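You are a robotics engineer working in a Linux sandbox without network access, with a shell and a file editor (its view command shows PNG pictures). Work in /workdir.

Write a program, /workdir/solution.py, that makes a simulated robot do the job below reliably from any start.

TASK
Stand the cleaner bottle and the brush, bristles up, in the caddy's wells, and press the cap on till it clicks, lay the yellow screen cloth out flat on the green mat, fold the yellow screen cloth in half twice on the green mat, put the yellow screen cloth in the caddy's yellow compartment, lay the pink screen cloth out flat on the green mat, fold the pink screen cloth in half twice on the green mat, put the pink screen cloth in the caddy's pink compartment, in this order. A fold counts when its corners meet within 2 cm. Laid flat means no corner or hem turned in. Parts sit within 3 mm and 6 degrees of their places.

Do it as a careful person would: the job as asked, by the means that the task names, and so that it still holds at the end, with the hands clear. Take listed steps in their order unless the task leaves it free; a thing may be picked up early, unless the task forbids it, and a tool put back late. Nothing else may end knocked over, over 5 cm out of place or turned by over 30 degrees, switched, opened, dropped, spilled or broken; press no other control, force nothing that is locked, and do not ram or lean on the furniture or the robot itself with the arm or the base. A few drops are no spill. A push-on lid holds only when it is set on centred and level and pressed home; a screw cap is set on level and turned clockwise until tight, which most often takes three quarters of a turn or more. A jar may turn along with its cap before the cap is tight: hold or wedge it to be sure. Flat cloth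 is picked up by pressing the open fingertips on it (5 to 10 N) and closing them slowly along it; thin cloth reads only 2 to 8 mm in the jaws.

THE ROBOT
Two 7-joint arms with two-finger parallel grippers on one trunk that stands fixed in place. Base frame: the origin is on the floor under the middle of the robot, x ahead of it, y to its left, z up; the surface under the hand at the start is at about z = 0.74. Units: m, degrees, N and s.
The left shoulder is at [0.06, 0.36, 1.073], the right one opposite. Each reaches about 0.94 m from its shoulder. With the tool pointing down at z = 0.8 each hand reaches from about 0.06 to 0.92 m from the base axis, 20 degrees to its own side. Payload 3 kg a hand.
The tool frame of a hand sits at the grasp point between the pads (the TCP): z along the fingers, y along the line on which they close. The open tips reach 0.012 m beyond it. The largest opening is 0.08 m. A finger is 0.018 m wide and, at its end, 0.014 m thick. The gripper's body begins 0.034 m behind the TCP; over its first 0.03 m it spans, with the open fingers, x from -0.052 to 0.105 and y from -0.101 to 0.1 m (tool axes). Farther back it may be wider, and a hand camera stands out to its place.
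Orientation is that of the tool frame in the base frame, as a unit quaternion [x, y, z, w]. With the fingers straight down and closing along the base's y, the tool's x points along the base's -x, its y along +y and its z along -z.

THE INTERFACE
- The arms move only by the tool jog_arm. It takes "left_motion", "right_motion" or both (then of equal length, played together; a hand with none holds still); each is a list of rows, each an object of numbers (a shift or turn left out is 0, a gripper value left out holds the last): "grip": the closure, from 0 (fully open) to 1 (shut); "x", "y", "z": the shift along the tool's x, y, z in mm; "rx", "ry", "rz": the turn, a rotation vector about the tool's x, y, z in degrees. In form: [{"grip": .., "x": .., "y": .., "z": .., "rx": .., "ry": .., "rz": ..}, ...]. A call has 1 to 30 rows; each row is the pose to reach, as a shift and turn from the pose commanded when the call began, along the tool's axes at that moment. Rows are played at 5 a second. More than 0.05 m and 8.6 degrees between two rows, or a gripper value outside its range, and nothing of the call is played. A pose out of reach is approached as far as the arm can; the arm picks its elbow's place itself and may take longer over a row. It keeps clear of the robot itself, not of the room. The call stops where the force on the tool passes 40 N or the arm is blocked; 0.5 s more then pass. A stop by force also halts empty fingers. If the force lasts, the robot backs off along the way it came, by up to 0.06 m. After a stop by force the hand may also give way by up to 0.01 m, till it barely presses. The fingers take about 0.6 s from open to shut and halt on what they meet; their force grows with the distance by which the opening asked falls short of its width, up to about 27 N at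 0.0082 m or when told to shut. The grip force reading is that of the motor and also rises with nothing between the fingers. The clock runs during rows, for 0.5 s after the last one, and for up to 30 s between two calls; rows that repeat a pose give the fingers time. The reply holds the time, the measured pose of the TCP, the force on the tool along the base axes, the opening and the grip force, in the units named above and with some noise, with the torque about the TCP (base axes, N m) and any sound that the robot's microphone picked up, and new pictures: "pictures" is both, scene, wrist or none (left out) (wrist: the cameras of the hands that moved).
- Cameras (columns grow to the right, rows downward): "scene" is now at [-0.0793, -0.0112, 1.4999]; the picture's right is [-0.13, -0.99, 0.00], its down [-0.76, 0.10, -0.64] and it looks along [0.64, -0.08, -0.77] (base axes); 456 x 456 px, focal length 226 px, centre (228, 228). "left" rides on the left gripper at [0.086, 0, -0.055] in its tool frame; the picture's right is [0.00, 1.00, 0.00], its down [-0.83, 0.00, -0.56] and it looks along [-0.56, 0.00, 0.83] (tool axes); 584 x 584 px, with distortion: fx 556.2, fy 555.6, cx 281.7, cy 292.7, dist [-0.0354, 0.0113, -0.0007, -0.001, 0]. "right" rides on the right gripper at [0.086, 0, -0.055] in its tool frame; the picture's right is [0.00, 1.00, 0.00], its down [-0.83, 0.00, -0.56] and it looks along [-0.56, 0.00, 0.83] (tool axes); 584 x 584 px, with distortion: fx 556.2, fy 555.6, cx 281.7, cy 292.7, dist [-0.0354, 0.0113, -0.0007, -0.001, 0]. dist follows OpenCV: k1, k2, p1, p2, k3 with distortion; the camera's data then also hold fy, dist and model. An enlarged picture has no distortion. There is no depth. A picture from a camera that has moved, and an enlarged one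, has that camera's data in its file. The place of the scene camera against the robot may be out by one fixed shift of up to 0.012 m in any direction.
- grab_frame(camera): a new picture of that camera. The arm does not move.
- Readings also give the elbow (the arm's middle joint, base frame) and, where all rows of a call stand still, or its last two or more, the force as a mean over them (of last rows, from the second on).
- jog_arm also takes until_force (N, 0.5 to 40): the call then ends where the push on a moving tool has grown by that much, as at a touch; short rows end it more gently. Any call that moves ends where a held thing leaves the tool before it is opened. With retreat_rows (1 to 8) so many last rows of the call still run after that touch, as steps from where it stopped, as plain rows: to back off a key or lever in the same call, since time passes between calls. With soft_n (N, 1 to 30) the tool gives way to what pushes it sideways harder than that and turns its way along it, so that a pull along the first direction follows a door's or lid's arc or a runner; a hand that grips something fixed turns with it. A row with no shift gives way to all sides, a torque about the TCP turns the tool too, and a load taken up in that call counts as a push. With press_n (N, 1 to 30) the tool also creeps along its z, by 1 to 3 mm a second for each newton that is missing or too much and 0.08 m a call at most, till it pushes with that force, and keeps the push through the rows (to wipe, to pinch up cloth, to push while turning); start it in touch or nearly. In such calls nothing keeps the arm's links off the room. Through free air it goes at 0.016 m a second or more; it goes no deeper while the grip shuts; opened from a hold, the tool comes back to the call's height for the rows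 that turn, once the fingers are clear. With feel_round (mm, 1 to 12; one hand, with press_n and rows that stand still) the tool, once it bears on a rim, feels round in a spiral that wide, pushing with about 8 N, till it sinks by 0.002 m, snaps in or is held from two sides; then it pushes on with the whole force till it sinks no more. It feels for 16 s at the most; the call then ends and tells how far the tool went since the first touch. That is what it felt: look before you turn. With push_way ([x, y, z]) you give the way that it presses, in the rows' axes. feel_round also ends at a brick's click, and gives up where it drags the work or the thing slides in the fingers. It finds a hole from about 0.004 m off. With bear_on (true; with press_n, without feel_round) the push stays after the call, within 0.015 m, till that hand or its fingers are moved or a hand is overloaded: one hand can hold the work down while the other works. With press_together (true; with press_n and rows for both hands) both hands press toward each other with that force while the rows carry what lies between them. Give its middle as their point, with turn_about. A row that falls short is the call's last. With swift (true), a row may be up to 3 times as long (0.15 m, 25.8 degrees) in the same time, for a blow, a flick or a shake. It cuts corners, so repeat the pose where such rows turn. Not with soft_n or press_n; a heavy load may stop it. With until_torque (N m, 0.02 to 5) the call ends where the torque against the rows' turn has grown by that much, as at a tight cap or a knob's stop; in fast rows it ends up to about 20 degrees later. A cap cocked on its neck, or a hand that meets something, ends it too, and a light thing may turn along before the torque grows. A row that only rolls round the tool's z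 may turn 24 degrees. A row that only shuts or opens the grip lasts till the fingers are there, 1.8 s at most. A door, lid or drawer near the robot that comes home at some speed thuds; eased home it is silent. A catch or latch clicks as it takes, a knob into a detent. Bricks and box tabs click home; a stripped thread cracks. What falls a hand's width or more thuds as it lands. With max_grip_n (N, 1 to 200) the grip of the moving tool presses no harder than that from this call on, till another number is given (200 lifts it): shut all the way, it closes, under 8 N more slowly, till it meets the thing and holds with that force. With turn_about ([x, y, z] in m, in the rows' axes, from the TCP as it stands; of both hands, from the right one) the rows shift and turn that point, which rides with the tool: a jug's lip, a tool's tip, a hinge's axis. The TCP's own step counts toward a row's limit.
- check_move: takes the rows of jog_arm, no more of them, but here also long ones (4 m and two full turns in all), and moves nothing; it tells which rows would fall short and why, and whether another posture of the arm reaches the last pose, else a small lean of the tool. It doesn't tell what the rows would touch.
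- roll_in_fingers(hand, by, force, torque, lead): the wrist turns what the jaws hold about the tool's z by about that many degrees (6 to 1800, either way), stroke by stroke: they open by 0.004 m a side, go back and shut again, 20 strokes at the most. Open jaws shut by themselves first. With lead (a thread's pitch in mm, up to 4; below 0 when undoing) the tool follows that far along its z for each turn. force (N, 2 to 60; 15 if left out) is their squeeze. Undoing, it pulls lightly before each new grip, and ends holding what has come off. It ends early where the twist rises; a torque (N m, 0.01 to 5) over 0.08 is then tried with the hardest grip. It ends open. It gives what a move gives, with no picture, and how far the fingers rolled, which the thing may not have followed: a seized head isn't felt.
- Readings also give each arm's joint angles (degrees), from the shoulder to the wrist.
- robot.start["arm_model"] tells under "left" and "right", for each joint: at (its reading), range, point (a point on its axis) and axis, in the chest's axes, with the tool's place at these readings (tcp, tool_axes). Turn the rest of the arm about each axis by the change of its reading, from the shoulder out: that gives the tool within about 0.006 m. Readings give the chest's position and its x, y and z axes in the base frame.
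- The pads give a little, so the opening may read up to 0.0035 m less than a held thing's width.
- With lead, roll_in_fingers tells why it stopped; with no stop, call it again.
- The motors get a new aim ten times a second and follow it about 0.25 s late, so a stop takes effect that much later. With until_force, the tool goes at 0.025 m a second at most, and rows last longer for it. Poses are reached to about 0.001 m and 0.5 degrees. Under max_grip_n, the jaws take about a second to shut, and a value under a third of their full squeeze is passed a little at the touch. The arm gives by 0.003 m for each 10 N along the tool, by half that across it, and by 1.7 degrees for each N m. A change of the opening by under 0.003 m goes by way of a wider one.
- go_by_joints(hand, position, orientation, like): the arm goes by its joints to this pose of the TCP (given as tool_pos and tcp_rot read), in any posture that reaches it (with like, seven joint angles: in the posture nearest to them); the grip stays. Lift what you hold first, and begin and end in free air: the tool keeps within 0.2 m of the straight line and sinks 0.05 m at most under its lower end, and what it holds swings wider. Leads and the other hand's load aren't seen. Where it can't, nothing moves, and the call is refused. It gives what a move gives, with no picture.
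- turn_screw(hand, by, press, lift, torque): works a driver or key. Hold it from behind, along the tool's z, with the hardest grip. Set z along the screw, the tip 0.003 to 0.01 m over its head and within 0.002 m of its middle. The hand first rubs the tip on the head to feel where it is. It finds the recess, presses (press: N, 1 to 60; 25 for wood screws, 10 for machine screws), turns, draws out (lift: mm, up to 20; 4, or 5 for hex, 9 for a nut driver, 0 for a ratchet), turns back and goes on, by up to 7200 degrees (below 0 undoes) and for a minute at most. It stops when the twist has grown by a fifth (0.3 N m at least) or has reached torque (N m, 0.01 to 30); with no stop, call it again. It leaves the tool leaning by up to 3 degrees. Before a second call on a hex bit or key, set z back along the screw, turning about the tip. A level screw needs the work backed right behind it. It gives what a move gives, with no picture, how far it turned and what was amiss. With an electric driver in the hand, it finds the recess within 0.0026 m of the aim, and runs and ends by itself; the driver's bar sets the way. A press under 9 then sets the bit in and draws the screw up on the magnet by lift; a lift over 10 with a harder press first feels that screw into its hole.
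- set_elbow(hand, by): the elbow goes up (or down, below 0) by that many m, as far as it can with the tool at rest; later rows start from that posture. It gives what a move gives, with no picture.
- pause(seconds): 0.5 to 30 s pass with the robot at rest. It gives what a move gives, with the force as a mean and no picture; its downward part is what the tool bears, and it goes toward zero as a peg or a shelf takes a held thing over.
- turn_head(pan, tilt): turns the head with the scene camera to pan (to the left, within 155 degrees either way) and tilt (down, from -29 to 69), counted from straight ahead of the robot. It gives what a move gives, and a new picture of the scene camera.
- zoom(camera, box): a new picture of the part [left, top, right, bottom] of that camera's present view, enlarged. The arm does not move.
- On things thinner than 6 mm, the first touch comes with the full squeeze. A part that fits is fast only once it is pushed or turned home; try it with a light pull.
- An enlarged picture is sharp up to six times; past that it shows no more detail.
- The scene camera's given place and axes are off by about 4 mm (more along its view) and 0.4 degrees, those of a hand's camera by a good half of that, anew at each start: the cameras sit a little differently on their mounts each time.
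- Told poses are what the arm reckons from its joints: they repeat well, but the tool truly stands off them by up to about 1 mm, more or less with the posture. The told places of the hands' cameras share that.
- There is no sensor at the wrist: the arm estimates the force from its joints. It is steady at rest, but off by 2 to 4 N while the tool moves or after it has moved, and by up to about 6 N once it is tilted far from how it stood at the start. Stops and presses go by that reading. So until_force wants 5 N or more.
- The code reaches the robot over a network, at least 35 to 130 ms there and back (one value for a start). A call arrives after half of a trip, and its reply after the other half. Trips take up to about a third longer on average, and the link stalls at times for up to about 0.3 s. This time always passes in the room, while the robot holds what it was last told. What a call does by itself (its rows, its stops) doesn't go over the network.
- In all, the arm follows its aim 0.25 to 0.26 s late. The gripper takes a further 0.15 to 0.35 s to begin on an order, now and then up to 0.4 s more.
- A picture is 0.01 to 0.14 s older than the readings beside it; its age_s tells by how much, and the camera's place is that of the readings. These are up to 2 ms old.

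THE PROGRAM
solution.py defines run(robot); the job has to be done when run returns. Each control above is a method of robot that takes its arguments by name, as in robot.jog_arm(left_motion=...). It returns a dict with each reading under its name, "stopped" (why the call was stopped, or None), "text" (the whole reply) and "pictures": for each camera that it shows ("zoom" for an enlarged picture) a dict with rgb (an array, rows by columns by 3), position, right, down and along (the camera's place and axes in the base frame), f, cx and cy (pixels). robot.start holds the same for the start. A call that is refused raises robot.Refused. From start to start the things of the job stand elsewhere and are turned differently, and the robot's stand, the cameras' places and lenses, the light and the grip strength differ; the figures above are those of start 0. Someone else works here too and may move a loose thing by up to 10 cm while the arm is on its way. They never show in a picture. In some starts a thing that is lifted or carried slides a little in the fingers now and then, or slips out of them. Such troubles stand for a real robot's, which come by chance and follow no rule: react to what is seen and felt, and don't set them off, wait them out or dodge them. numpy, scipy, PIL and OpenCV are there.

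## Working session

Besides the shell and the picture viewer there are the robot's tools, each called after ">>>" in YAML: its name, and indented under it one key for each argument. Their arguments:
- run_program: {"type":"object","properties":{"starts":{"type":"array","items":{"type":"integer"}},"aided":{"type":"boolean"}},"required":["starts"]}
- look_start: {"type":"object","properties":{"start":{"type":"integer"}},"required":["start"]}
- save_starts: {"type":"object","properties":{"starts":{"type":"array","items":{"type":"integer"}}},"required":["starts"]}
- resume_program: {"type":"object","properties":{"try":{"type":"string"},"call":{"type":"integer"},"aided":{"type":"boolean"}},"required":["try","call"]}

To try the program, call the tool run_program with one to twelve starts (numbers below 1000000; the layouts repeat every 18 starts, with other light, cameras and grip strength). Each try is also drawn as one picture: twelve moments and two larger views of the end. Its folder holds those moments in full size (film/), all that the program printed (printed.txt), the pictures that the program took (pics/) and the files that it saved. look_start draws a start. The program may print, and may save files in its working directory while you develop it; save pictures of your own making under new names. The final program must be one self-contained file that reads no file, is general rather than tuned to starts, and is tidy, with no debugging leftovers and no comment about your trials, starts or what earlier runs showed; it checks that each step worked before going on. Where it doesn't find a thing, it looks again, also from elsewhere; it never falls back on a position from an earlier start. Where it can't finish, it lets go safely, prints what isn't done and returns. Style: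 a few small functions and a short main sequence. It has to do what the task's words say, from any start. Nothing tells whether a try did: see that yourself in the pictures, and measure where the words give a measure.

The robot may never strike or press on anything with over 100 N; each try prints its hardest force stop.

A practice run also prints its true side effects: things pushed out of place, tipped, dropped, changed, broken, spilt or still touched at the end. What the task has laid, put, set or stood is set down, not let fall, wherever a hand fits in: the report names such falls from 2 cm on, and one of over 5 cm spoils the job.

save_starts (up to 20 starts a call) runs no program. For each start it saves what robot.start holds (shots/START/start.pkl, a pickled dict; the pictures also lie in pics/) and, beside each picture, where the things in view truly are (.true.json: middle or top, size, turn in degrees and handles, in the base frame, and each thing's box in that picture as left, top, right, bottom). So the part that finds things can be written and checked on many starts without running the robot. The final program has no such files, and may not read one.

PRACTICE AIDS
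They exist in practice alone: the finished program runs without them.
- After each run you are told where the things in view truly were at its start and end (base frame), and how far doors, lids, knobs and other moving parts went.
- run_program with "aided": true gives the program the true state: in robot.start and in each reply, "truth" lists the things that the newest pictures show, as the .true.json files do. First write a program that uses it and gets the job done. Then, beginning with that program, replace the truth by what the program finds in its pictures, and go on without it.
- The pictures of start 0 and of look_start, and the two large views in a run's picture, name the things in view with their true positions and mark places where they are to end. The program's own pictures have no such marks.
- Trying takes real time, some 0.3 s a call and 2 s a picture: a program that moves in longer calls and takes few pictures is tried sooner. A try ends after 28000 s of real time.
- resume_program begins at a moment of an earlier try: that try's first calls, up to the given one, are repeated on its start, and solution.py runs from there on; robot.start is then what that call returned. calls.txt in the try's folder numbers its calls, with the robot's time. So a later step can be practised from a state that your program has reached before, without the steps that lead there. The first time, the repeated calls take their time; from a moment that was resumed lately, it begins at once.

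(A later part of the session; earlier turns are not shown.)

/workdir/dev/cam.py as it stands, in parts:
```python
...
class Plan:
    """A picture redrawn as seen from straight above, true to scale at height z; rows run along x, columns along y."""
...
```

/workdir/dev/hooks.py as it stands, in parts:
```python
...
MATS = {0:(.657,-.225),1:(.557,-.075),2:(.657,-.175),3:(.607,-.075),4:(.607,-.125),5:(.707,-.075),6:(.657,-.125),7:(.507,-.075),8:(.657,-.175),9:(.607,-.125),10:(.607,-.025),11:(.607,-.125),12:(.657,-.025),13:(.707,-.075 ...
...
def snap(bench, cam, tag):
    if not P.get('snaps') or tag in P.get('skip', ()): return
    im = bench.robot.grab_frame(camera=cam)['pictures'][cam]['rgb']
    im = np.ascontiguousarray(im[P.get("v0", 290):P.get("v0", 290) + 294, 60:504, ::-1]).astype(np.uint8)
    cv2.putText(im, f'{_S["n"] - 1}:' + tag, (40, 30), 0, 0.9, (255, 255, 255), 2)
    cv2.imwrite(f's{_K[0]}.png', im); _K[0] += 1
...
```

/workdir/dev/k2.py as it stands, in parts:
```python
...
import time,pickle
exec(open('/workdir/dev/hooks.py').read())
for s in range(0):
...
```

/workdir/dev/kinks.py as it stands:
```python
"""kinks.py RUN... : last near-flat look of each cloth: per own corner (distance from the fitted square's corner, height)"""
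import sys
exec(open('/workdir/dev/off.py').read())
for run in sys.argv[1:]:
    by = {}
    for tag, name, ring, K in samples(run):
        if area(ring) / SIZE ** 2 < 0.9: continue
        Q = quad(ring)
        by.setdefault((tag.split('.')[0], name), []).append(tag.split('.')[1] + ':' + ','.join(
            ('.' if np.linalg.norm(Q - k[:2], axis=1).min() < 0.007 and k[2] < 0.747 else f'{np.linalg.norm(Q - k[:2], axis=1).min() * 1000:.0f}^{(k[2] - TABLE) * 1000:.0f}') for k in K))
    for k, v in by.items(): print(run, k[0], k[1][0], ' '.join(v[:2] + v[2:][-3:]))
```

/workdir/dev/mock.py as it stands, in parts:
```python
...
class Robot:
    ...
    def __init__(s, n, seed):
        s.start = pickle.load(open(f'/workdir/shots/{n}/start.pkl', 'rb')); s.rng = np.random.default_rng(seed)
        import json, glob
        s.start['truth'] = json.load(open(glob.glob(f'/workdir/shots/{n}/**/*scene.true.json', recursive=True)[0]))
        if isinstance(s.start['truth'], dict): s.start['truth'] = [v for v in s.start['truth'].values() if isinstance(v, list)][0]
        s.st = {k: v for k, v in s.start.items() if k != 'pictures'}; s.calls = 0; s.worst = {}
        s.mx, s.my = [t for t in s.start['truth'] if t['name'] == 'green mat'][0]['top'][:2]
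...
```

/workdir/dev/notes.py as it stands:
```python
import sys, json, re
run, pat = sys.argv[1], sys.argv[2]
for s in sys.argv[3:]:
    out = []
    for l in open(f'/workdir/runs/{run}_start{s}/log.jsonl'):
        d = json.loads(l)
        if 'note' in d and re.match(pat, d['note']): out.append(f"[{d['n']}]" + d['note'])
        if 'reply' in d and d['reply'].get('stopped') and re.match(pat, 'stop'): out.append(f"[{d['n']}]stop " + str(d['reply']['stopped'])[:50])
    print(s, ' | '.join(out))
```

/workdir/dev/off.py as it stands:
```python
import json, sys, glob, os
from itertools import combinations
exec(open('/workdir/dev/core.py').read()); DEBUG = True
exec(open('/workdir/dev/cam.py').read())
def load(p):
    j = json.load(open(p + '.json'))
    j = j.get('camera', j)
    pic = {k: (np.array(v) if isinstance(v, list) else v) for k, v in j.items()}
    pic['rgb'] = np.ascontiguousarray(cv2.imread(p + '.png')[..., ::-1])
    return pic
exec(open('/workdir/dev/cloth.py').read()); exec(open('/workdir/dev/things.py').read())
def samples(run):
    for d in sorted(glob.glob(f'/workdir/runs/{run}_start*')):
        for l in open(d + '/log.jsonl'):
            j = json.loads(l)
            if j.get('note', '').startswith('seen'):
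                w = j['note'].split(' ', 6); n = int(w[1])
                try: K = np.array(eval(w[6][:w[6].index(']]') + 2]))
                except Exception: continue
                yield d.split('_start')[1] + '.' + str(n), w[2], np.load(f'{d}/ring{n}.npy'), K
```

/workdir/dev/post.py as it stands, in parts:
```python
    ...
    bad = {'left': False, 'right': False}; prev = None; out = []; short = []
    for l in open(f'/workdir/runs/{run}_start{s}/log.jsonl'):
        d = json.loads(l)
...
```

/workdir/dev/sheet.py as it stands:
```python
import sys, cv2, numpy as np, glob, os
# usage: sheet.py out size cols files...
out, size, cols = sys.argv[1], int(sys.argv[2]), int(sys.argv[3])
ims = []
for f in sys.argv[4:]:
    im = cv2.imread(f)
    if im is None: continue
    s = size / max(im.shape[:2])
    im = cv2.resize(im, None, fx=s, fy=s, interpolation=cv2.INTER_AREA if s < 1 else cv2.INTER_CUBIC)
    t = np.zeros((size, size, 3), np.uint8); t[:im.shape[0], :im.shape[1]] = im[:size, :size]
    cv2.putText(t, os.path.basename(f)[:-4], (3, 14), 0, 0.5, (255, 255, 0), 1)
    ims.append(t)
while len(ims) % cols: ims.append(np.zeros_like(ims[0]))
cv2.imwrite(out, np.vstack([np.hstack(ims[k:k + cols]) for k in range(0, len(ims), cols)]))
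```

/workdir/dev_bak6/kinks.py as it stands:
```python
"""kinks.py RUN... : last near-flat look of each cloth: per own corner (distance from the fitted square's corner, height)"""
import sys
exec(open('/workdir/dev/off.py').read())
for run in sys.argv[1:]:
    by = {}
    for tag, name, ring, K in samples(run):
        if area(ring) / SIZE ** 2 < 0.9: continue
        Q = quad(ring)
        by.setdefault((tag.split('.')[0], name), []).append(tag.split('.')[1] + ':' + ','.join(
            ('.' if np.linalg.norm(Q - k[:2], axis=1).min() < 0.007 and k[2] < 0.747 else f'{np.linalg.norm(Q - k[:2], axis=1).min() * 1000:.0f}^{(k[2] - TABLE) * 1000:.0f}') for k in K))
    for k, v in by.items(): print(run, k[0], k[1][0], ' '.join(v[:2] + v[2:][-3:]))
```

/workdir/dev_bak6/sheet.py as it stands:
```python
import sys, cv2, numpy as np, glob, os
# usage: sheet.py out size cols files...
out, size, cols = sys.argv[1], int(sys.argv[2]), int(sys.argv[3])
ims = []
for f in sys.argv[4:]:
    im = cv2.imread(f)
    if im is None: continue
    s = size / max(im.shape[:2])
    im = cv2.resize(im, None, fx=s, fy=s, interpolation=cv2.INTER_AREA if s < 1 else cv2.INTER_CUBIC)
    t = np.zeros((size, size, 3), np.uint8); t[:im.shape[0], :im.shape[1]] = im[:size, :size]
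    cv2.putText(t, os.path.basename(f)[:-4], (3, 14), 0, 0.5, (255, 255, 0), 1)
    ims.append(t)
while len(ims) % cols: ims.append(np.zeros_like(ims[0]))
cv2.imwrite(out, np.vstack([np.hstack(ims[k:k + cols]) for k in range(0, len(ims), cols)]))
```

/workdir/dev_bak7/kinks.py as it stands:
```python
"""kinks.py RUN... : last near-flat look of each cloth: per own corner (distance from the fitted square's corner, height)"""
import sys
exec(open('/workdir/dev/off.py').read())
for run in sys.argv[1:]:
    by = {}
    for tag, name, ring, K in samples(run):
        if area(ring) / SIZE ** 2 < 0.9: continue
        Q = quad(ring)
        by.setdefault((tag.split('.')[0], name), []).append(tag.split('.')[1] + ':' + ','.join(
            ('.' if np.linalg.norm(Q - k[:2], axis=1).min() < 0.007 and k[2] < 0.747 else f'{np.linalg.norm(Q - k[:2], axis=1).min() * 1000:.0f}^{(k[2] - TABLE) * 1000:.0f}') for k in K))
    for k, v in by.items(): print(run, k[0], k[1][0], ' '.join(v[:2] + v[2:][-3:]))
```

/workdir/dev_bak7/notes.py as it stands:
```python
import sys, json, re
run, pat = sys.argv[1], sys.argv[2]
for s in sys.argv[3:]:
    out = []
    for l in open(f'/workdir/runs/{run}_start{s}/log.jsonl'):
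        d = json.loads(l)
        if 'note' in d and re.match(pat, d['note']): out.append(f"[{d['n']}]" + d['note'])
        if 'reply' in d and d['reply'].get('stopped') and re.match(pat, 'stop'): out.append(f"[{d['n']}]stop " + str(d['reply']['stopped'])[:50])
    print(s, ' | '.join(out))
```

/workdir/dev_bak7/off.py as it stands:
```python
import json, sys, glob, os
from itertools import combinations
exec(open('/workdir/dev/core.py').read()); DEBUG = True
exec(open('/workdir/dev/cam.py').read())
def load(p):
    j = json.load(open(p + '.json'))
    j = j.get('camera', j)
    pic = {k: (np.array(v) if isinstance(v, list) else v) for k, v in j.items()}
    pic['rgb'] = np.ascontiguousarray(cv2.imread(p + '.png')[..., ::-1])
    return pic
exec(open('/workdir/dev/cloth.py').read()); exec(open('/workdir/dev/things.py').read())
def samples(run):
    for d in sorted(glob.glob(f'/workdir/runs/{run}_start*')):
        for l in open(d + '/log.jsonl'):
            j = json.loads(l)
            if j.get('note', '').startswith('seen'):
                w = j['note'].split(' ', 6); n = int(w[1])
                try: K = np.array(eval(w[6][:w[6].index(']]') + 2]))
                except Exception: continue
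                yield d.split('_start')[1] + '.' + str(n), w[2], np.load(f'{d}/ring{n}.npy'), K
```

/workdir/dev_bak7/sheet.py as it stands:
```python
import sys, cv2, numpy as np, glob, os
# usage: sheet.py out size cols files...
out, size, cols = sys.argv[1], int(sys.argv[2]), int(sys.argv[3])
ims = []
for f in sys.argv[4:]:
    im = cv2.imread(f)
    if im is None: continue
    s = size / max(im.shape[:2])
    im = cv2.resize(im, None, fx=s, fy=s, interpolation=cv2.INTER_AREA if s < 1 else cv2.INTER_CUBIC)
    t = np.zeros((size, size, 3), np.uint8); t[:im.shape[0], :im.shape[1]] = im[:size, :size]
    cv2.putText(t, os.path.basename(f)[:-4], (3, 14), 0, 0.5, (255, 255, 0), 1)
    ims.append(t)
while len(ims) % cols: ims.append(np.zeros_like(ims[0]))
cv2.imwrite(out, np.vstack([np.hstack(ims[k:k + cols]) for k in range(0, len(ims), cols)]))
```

```bash
cd /workdir; cat > dev/folds.py <<'EOF'
"""folds.py RUN starts... : the truth after each fold"""
import sys, json, re, numpy as np
run = sys.argv[1]
for s in sys.argv[2:]:
    N = [json.loads(l) for l in open(f'/workdir/runs/{run}_start{s}/log.jsonl') if l.startswith('{"note')]
    act, extra, prev = None, [], ''
    for d in N:
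        t = d['note']; w = t.split()
        if t.startswith('act'): act, extra, n0, k = (w + [''])[2], [], d['n'], w[1]
        elif t.startswith(('held', 'MISS', 'packet')): extra.append(w[0][0] + ','.join(str(round(float(x) * 1000, 1)) for x in w[1:3] if x[0] == '0'))
        elif t.startswith('now'): extra.append(w[1] + w[2])
        elif t.startswith('draw'): extra.append(t[5:].replace('"', '').replace(' ', ''))
        elif t.startswith('shape'):
            if act in ('fold1', 'fold2', 'take'):
                print(f'{s}.{k}', n0, act, ' '.join(extra), '->', ' '.join(w[3:]).replace(', ', ','))
            act = None
EOF
python3 dev/folds.py 068 60 61 62 63 64 65 66 67 68 69 70 71
```

```text
60.7 108 fold1 h2.5,2.5 -> 0.53 [4,8,292,293,299,300] [149,298,149,299] 7
60.8 121 fold2 h4.7,4.3 -> 0.28 [5,9,9,11,16,17] [150,146,150,156] 5
60.9 147 take shut17 p6.8 over24 laid10 -> 0.27 [3,6,7,8,8,10] [151,179,154,145] 9
60.16 227 fold1 h2.5,2.5 -> 0.53 [7,9,294,296,298,300] [148,294,148,301] 5
60.17 240 fold2 h7.2,4.3 -> 0.27 [5,6,10,16,20,25] [147,143,152,158] 8
61.34 369 fold1 h2.5,2.8 -> 0.51 [27,37,264,272,293,304] [138,300,153,310] 26
62.18 217 fold1 h2.6,2.4 -> 0.52 [12,17,286,288,299,301] [147,296,148,301] 14
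62.22 254 fold1 h2.6,2.9 -> 0.52 [11,12,293,295,297,299] [148,298,149,301] 14
63.6 93 fold1 h2.5,2.5 -> 0.52 [6,9,292,294,294,297] [149,300,150,300] 7
63.7 106 fold2 h4.7,4.5 -> 0.27 [7,8,12,17,21,25] [153,150,151,158] 7
63.8 130 take shut24 p4.5 over34 laid16 -> 0.27 [9,9,10,10,13,16] [166,176,167,150] 21
63.18 248 fold1 h2.5,2.5 -> 0.52 [6,8,291,293,296,299] [149,298,150,300] 5
63.19 261 fold2 M5.0,19.8 -> 0.51 [4,8,290,291,297,298] [146,291,146,300] 6
63.20 282 fold2 M3.7,19.8 -> 0.49 [4,8,286,288,292,295] [140,275,153,296] 15
63.30 404 fold1 h2.7,2.5 -> 0.53 [5,6,293,295,297,298] [148,298,151,298] 5
63.31 417 fold2 h5.3,5.0 -> 0.28 [7,9,11,12,14,15] [151,146,155,157] 5
64.6 109 fold1 h2.6,2.6 -> 0.53 [5,8,293,293,294,294] [149,298,151,298] 5
64.7 122 fold2 M5.0,20.0 -> 0.45 [3,5,281,282,282,282] [163,225,148,279] 22
64.23 318 fold1 h2.6,2.6 -> 0.52 [9,14,287,291,296,299] [148,299,149,301] 6
64.24 331 fold2 h5.0,4.5 -> 0.27 [13,13,15,18,22,25] [150,150,162,156] 12
65.15 190 fold1 h2.5,2.8 -> 0.52 [13,15,283,296,298,311] [138,297,154,313] 9
65.24 287 fold1 h2.5,2.5 -> 0.52 [6,8,289,290,297,298] [150,296,147,299] 4
65.25 300 fold2 h4.8,4.5 -> 0.28 [5,11,21,22,22,23] [148,147,161,166] 14
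65.33 392 fold1 h2.5,2.5 -> 0.52 [9,32,277,278,296,298] [147,296,150,300] 4
65.34 405 fold2 h5.3,5.0 -> 0.28 [14,17,17,20,22,30] [149,148,158,155] 8
65.35 443 take shut39 p5.6 over48 laid47 -> 0.29 [17,19,27,31,35,48] [150,167,172,147] 22
66.28 341 fold1 h2.6,2.6 -> 0.55 [27,46,270,293,296,318] [147,293,159,324] 26
67.28 342 fold1 h2.6,2.6 -> 0.53 [7,8,293,295,299,301] [148,296,150,301] 6
67.29 355 fold2 h4.6,4.8 -> 0.27 [8,8,12,13,19,21] [149,146,152,155] 5
67.30 375 take shut19 p4.8 over31 laid12 -> 0.27 [4,5,5,9,10,11] [155,166,157,167] 5
68.17 219 fold1 h2.7,2.7 -> 0.52 [8,14,288,294,296,302] [149,295,150,304] 7
68.18 232 fold2 M4.1,2.7 -> 0.52 [4,15,286,288,297,299] [148,296,147,301] 7
68.19 247 fold2 h4.3,4.8 -> 0.26 [3,8,8,89,89,91] [149,143,152,159] 6
68.29 371 fold1 h2.7,2.7 -> 0.53 [20,53,250,265,287,303] [151,297,147,302] 9
68.30 384 fold2 h5.7,4.1 -> 0.28 [12,17,25,25,29,32] [149,146,158,170] 15
69.11 141 fold1 h2.6,2.6 -> 0.52 [6,10,291,296,299,303] [149,294,151,303] 6
69.12 155 fold2 M4.4,14.5 -> 0.51 [5,12,287,292,298,303] [149,283,142,307] 12
69.13 176 fold2 M4.4,14.5 -> 0.51 [4,15,285,288,300,303] [147,290,144,305] 8
69.14 191 fold2 M4.4,15.2 -> 0.52 [5,16,285,287,300,302] [147,290,147,304] 7
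69.15 206 fold2 M4.6,14.3 -> 0.52 [9,22,277,283,298,304] [148,289,146,305] 7
69.16 221 fold2 M4.6,19.6 -> 0.53 [7,16,283,290,299,306] [148,292,145,307] 4
69.22 281 fold1 h2.6,2.6 -> 0.53 [9,10,288,295,297,304] [150,294,151,305] 9
69.23 294 fold2 M4.4,14.1 -> 0.52 [6,12,286,291,297,302] [146,294,150,303] 4
69.24 311 fold2 M4.4,14.5 -> 0.53 [5,12,286,291,298,302] [148,292,146,304] 4
69.25 326 fold2 M4.6,14.3 -> 0.52 [5,14,285,290,298,303] [148,291,145,306] 4
69.26 341 fold2 M4.6,14.7 -> 0.53 [5,12,287,291,298,302] [148,293,147,306] 5
69.27 356 fold2 M4.4,14.7 -> 0.52 [5,12,286,290,297,302] [147,291,146,306] 5
69.37 462 fold1 h2.6,2.6 -> 0.53 [2,7,296,296,297,298] [150,297,150,300] 5
69.38 475 fold2 h5.5,4.8 -> 0.27 [3,7,7,13,16,18] [150,146,151,158] 6
70.9 126 fold1 h2.6,2.6 -> 0.52 [6,6,293,295,298,299] [151,300,151,299] 6
70.10 139 fold2 h5.0,4.4 -> 0.28 [6,6,9,12,12,13] [151,150,158,158] 9
70.11 161 take shut14 p5.0 over33 laid13 -> 0.27 [5,5,6,8,10,13] [149,168,178,166] 18
70.22 297 fold1 h2.6,2.6 -> 0.52 [3,7,293,293,298,298] [150,298,146,300] 6
70.23 310 fold2 h5.2,4.2 -> 0.27 [8,8,10,13,14,14] [148,149,154,156] 5
71.10 130 fold1 h2.6,2.6 -> 0.52 [5,7,294,295,295,296] [149,298,151,300] 4
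71.11 143 fold2 M4.3,19.7 -> 0.5 [4,5,289,290,293,294] [147,284,146,301] 12
71.12 166 fold2 M4.3,19.9 -> 0.49 [2,3,292,294,294,296] [150,266,144,304] 16
71.16 218 fold1 h2.6,2.6 -> 0.52 [7,7,294,295,295,296] [148,297,151,299] 3
71.17 231 fold2 M5.3,19.9 -> 0.45 [3,4,282,284,284,285] [159,224,150,284] 24
71.36 438 fold1 h2.6,2.6 -> 0.52 [7,28,278,280,292,293] [148,297,148,296] 5
```

```bash
cd /workdir; cat dev/snaps.py; for s in 63 64 69 71; do ls runs/068_start$s/s*.png | wc -l; done; python3 - <<'EOF'
import cv2, numpy as np
def row(s, idx): return [cv2.resize(cv2.imread(f'/workdir/runs/068_start{s}/s{i}.png'), (266, 176)) for i in idx]
ims = row(63, range(6, 18)) + row(64, range(0, 6)) + row(69, range(0, 12)) + row(71, range(0, 18))
cv2.imwrite('/workdir/view/a.png', np.vstack([np.hstack(ims[i:i + 6]) for i in range(0, len(ims), 6)]))
EOF
```

```text
import sys, glob, cv2, numpy as np
rows = []
for run in sys.argv[1:]:
    fs = sorted(glob.glob(f'/workdir/runs/{run}*/s*.png'), key=lambda f: int(f.split('/s')[-1][:-4]))
    ims = [cv2.resize(cv2.imread(f), (266, 176), interpolation=cv2.INTER_AREA) for f in fs]
    ims += [np.zeros_like(ims[0])] * (-len(ims) % 5)
    rows += [np.hstack(ims[i:i + 5]) for i in range(0, len(ims), 5)]
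cv2.imwrite('/workdir/view/a.png', np.vstack(rows))
22
8
22
15[ WARN:0@0.217] global loadsave.cpp:275 findDecoder imread_('/workdir/runs/068_start71/s15.png'): can't open/read file: check file path/integrity
Traceback (most recent call last):
  File "<stdin>", line 3, in <module>
  File "<stdin>", line 2, in row
cv2.error: OpenCV(4.12.0) /io/opencv/modules/imgproc/src/resize.cpp:4208: error: (-215:Assertion failed) !ssize.empty() in function 'resize'
```

View /workdir/view/a.png

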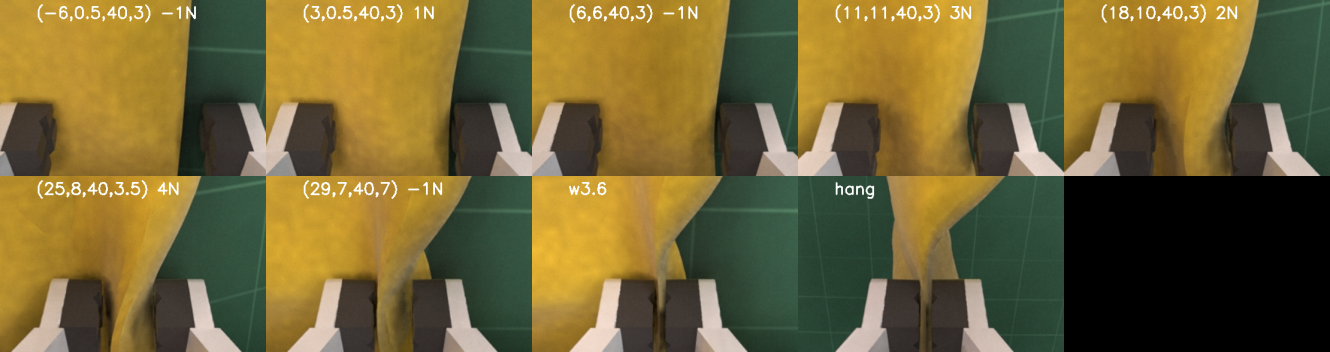

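```bash
cd /workdir; cat > dev/sn.py <<'EOF'
"""sn.py RUN cols start:first:last ... : snaps side by side"""
import sys, os, cv2, numpy as np
run, cols, ims = sys.argv[1], int(sys.argv[2]), []
for a in sys.argv[3:]:
    s, i, j = map(int, a.split(':'))
    for k in range(i, j + 1):
        f = f'/workdir/runs/{run}_start{s}/s{k}.png'
        if os.path.exists(f):
            ims.append(cv2.resize(cv2.imread(f), (222, 147), interpolation=cv2.INTER_AREA)); cv2.putText(ims[-1], f'{s}.{k}', (2, 142), 0, 0.45, (255, 255, 0), 1)
ims += [np.zeros_like(ims[0])] * (-len(ims) % cols)
cv2.imwrite('/workdir/view/a.png', np.vstack([np.hstack(ims[i:i + cols]) for i in range(0, len(ims), cols)]))
EOF
python3 dev/sn.py 068 7 63:0:17 64:0:7 69:0:9 71:0:14 68:0:5
```

```text
(no output)
```

View /workdir/view/a.png

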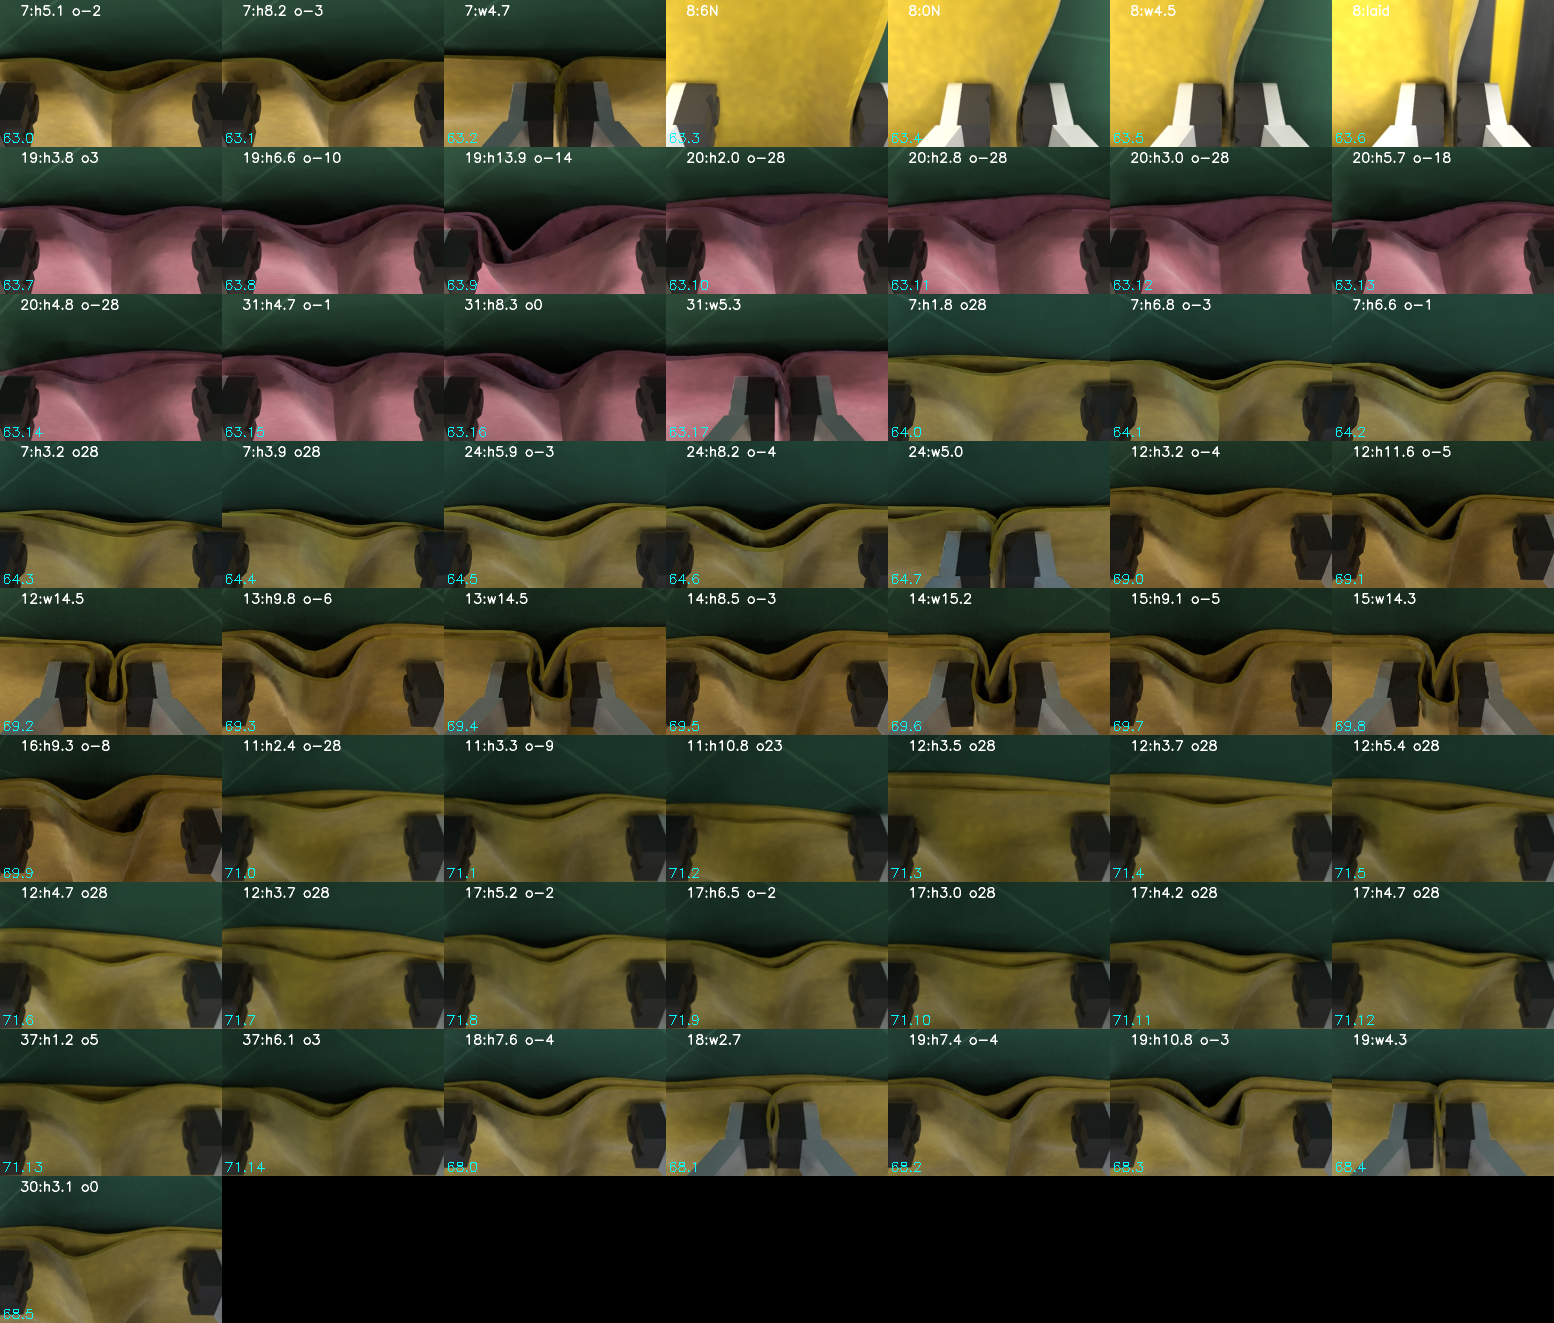

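```bash
cd /workdir; python3 dev/kinks.py 068 | cut -c1-200; R=runs/068_start; python3 dev/sheet.py view/a.png 300 6 ${R}61/o6.jpg ${R}61/o7.jpg ${R}61/o11.jpg ${R}61/o12.jpg ${R}61/o18.jpg ${R}61/o34.jpg ${R}65/o6.jpg ${R}65/o10.jpg ${R}65/o12.jpg ${R}65/o14.jpg ${R}65/o15.jpg ${R}65/o33.jpg ${R}66/o12.jpg ${R}66/o14.jpg ${R}66/o15.jpg ${R}66/o22.jpg ${R}66/o27.jpg ${R}66/o28.jpg ${R}62/o17.jpg ${R}62/o18.jpg ${R}62/o19.jpg ${R}62/o33.jpg ${R}62/o34.jpg ${R}68/o29.jpg
```

```text
068 60 y 4:.,30^1,.,. 5:.,30^1,.,. 6:.,.,.,. 7:.,.,.,.
068 60 p 14:19^1,.,.,. 15:.,.,.,. 16:.,.,.,.
068 61 y 6:.,9^2,18^1,32^1 7:.,9^2,20^1,32^1 34:12^5,35^1,5^7,3^10 38:.,3^10,15^1,21^1 39:.,5^10,16^1,21^6
068 62 y 17:.,9^14,4^9,9^4 18:.,4^12,7^8,. 37:.,5^8,.,. 38:.,6^8,.,. 39:.,3^9,.,8^1
068 63 y 5:.,.,.,. 6:.,.,.,.
068 63 p 17:.,12^14,.,. 18:.,8^13,.,. 28:.,5^12,.,. 29:.,6^11,.,. 30:.,6^10,.,.
068 64 y 5:.,7^2,.,. 6:.,.,.,. 21:.,13^1,80^1,19^13 22:.,.,.,9^9 23:.,.,7^1,6^9
068 65 y 6:25^1,33^1,.,20^1 7:14^1,33^1,.,14^1 24:.,.,8^1,. 32:.,24^1,.,. 33:.,21^1,.,.
068 66 y 12:.,49^4,.,7^13 13:.,50^4,.,8^12 28:.,.,.,9^9 34:.,38^1,.,12^16 35:.,29^1,.,8^14
068 67 y 27:.,.,.,4^10 28:.,.,.,4^10
068 68 y 14:.,18^8,20^4,5^12 16:.,5^7,.,. 17:.,5^7,1^8,. 28:.,7^10,.,31^21 29:.,9^9,.,15^21
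068 69 y 5:13^2,.,.,. 6:9^2,.,.,. 34:.,.,.,. 36:.,.,.,. 37:.,.,.,.
068 70 y 6:.,28^1,.,. 7:.,28^1,.,. 8:.,.,.,. 9:.,.,.,.
068 70 p 21:.,.,.,. 22:.,.,.,.
068 71 y 9:.,8^1,5^8,. 10:7^3,.,5^8,. 33:15^1,11^1,14^7,28^1 35:.,.,8^5,25^1 36:.,.,11^8,27^1
```

View /workdir/view/a.png

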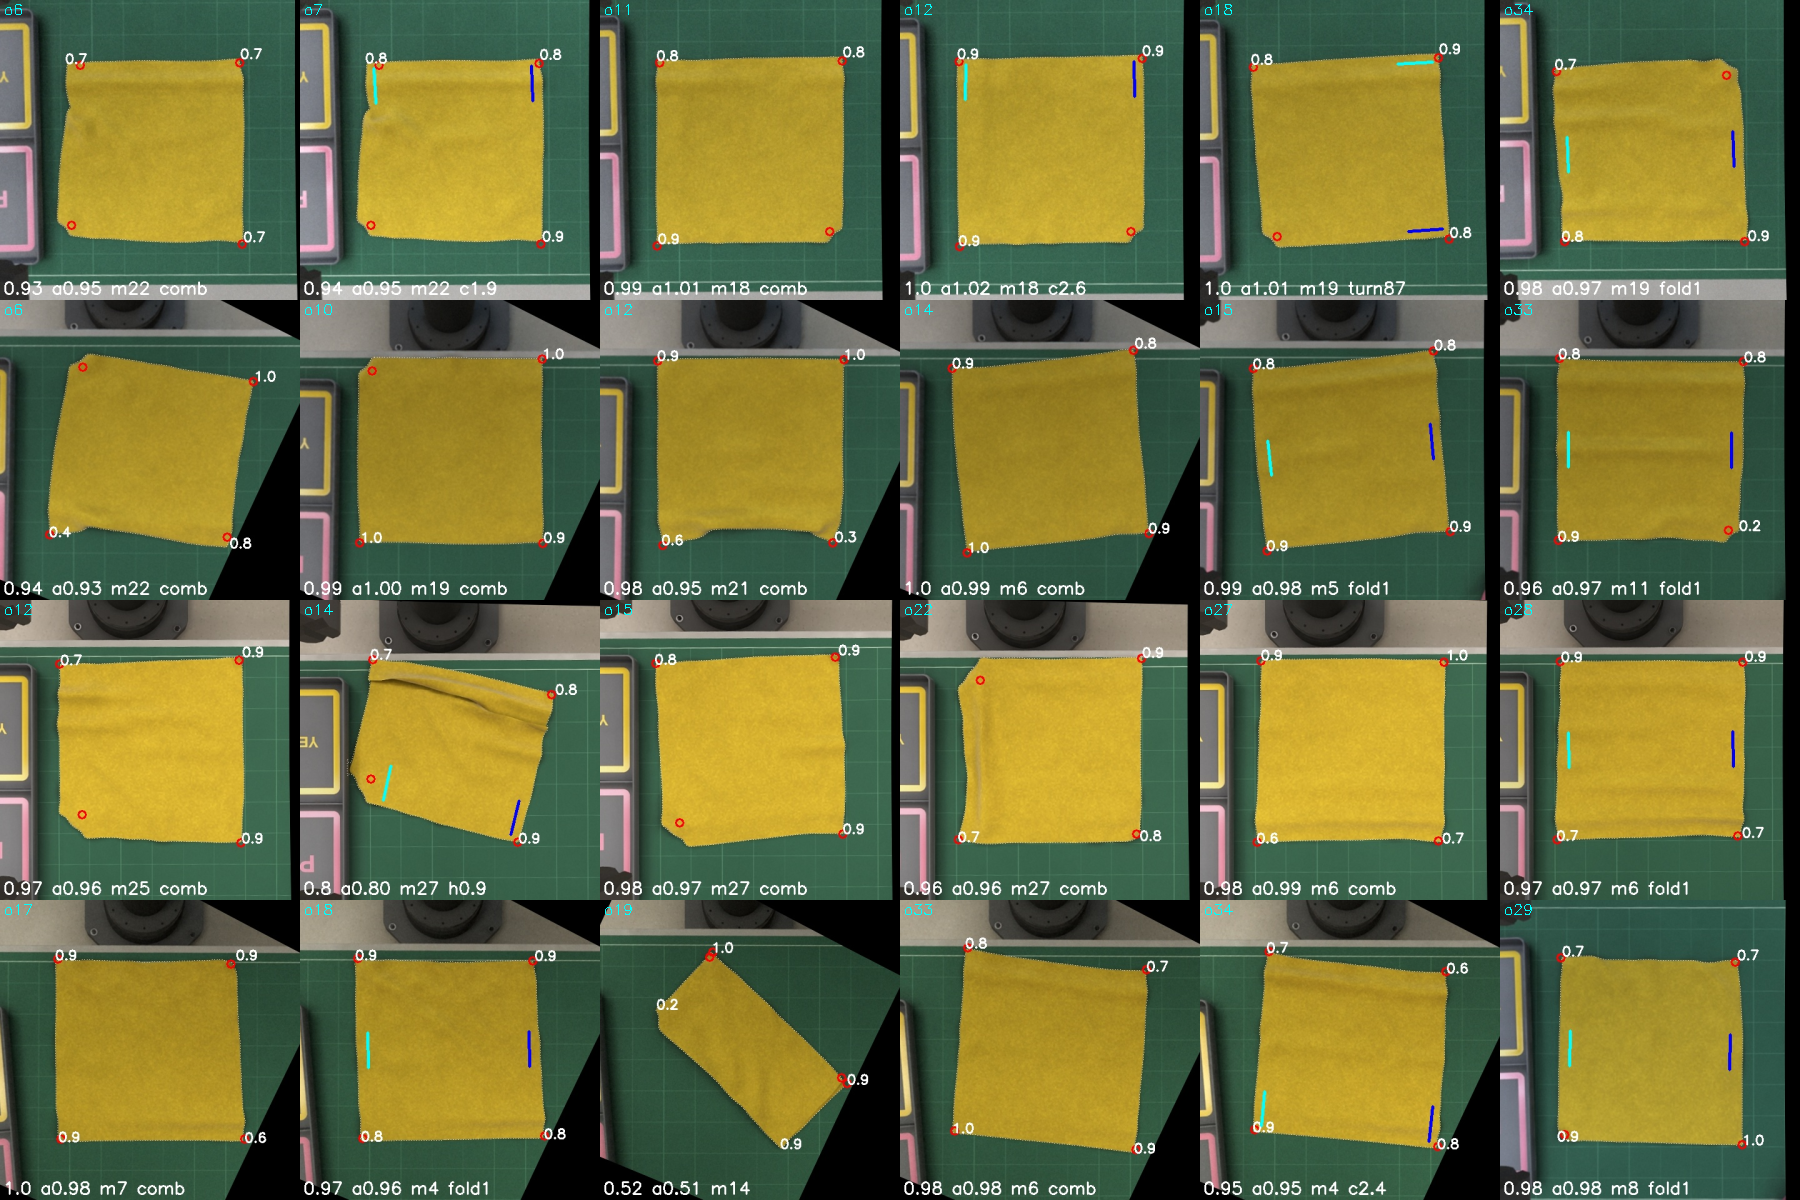

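```bash
cd /workdir; R=runs/068_start; python3 dev/sheet.py view/a.png 240 8 ${R}60/o5.jpg ${R}60/o6.jpg ${R}60/o14.jpg ${R}60/o15.jpg ${R}70/o7.jpg ${R}70/o8.jpg ${R}65/o11.jpg ${R}65/o13.jpg ${R}66/o23.jpg ${R}66/o24.jpg ${R}61/o10.jpg ${R}61/o13.jpg ${R}61/o14.jpg ${R}61/o16.jpg ${R}61/o17.jpg ${R}61/o19.jpg ${R}61/o20.jpg ${R}61/o22.jpg ${R}61/o23.jpg ${R}65/o7.jpg ${R}65/o9.jpg ${R}66/o13.jpg ${R}66/o16.jpg ${R}66/o17.jpg; cat dev/tucks.py
```

```text
"""tucks.py RUN... : per look, how deep each true corner lies inside the outline (near-right, far-right, far-left, near-left)"""
import sys
exec(open('/workdir/dev/off.py').read())
for run in sys.argv[1:]:
    for d in sorted(glob.glob(f'/workdir/runs/{run}_start*')):
        out = []; acts = {}; draws = {}; last = None
        notes = [json.loads(l)['note'] for l in open(d + '/log.jsonl') if l.startswith('{"note')]
        for t in notes:
            if t.startswith('act'): last = int(t.split()[1]); acts[last] = ' '.join(t.split()[2:])
            if t.startswith('draw'): V = json.loads(t[5:]); acts[last] += '[' + ' '.join(f'{k[0]}{v * (1000 if v < 1 else 1):g}' for k, v in V.items() if k in ('h', 'loose', 'tilt', 'fwd')) + ']'
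            if t.startswith('down'): acts[last] += 'F' if eval(t[t.rindex('['):])[0] < 0 else 'N'
        for t in notes:
            if not t.startswith('seen'): continue
            w = t.split(' ', 6); n = int(w[1])
            try: K = np.array(eval(w[6][:w[6].index(']]') + 2]))
            except Exception: continue
            ring = np.load(f'{d}/ring{n}.npy'); a = area(ring) / SIZE ** 2
            if a < 0.74: continue
            c = K[:, :2].mean(0); order = np.argsort([wrap(heading(k[:2] - c), 0) for k in K])
            out.append(f"{n}:{a:.2f}" + str([round(depth_in(ring, K[i]) * 1000) for i in order]).replace(' ', '') + acts.get(n, ''))
        if out: print(d.split('runs/')[1], ' '.join(out))
```

View /workdir/view/a.png

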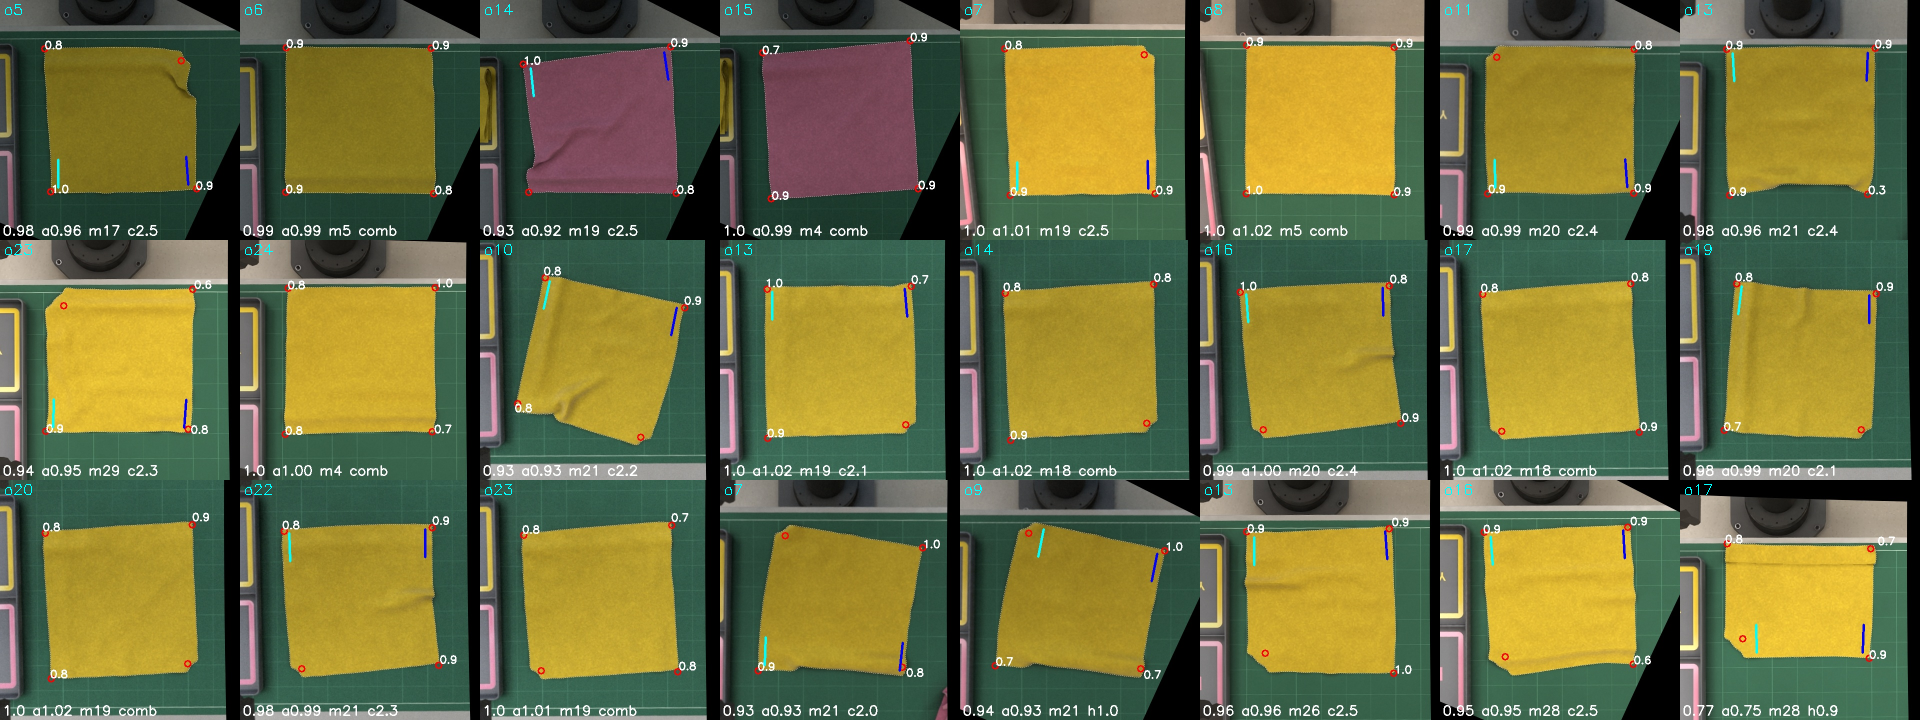

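```bash
cd /workdir; python3 dev/notes.py 068 'gap|down' 60 70 | cut -c1-700; cat > /tmp/q.py <<'EOF'
exec(open('/workdir/dev/off.py').read())
import pickle
exec([l for l in open('/workdir/dev/hooks.py') if l.startswith('MATS')][0])
ims = []
for n in range(18):
    s = pickle.load(open(f'/workdir/shots/{n}/start.pkl', 'rb')); pic = s['pictures']['scene']
    pic = {k: np.array(v) if isinstance(v, list) else v for k, v in pic.items()}
    pl = Plan(pic, (0.35, 0.05), 0.25, step=0.002); im = np.ascontiguousarray(pl.rgb[..., ::-1])
    for x in (0.2, 0.3, 0.4): r = int((x - 0.1) / 0.002); cv2.line(im, (0, r), (25, r), (0, 0, 255), 1); cv2.putText(im, str(x), (27, r + 4), 0, 0.4, (0, 0, 255))
    cv2.putText(im, f'{n}: {MATS[n][0] - 0.25:.3f}', (110, 240), 0, 0.6, (255, 255, 255), 2); ims.append(im)
cv2.imwrite('/workdir/view/a.png', np.vstack([np.hstack(ims[i:i + 6]) for i in range(0, 18, 6)]))
EOF
python3 /tmp/q.py
```

```text
60 [56]gap 0.107 0.113 run 0.36 0.0025 0.0032 | [58]down [0.683, 0.047] [0.618, -0.046] [0.82, -0.57] | [69]gap 0.236 0.24 run 0.27 0.0022 0.0029 | [71]down [0.513, 0.144] [0.513, -0.096] [-1.0, -0.0] | [90]gap 0.257 0.27 run 0.3 0.0025 0.0025 | [92]down [0.644, 0.171] [0.644, -0.099] [1.0, 0.0] | [189]gap 0.241 0.271 run 0.25 0.0043 0.0029 | [191]down [0.508, 0.223] [0.508, -0.048] [-1.0, -0.0] | [200]gap 0.259 0.271 run 0.3 0.0029 0.0032 | [202]down [0.644, 0.17] [0.644, -0.1] [1.0, 0.0] | [213]gap 0.271 0.279 run 0.27 0.0025 0.0025 | [215]down [0.513, 0.173] [0.513, -0.106] [-1.0, -0.0] | [271]gap 0.103 0.115 run 0.23 0.0025 0.0068 | [273]down [0.513, 0.078] [0.513, -0.036] [-1.0, -0.0] |
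70 [63]gap 0.181 0.192 run 0.32 0.0024 0.0028 | [65]down [0.594, 0.22] [0.594, 0.029] [1.0, 0.0] | [86]gap 0.23 0.245 run 0.27 0.0024 0.0026 | [88]down [0.463, 0.264] [0.463, 0.02] [-1.0, -0.0] | [106]gap 0.263 0.275 run 0.3 0.0026 0.0028 | [108]down [0.594, 0.288] [0.594, 0.013] [1.0, 0.0] | [219]gap 0.251 0.334 run 0.24 0.0048 0.0026 | [221]down [0.458, 0.368] [0.458, 0.034] [-1.0, -0.0] | [242]gap 0.159 0.19 run 0.25 0.0034 0.0054 | [244]down [0.463, 0.208] [0.463, 0.018] [-1.0, -0.0] | [255]gap 0.178 0.187 run 0.32 0.0046 0.0026 | [257]down [0.594, 0.21] [0.594, 0.023] [1.0, 0.0] | [268]gap 0.25 0.266 run 0.27 0.0028 0.0026 | [270]down [0.463, 0.282] [0.463, 0.016] [-1.0, -0.0] | [279]ga
```

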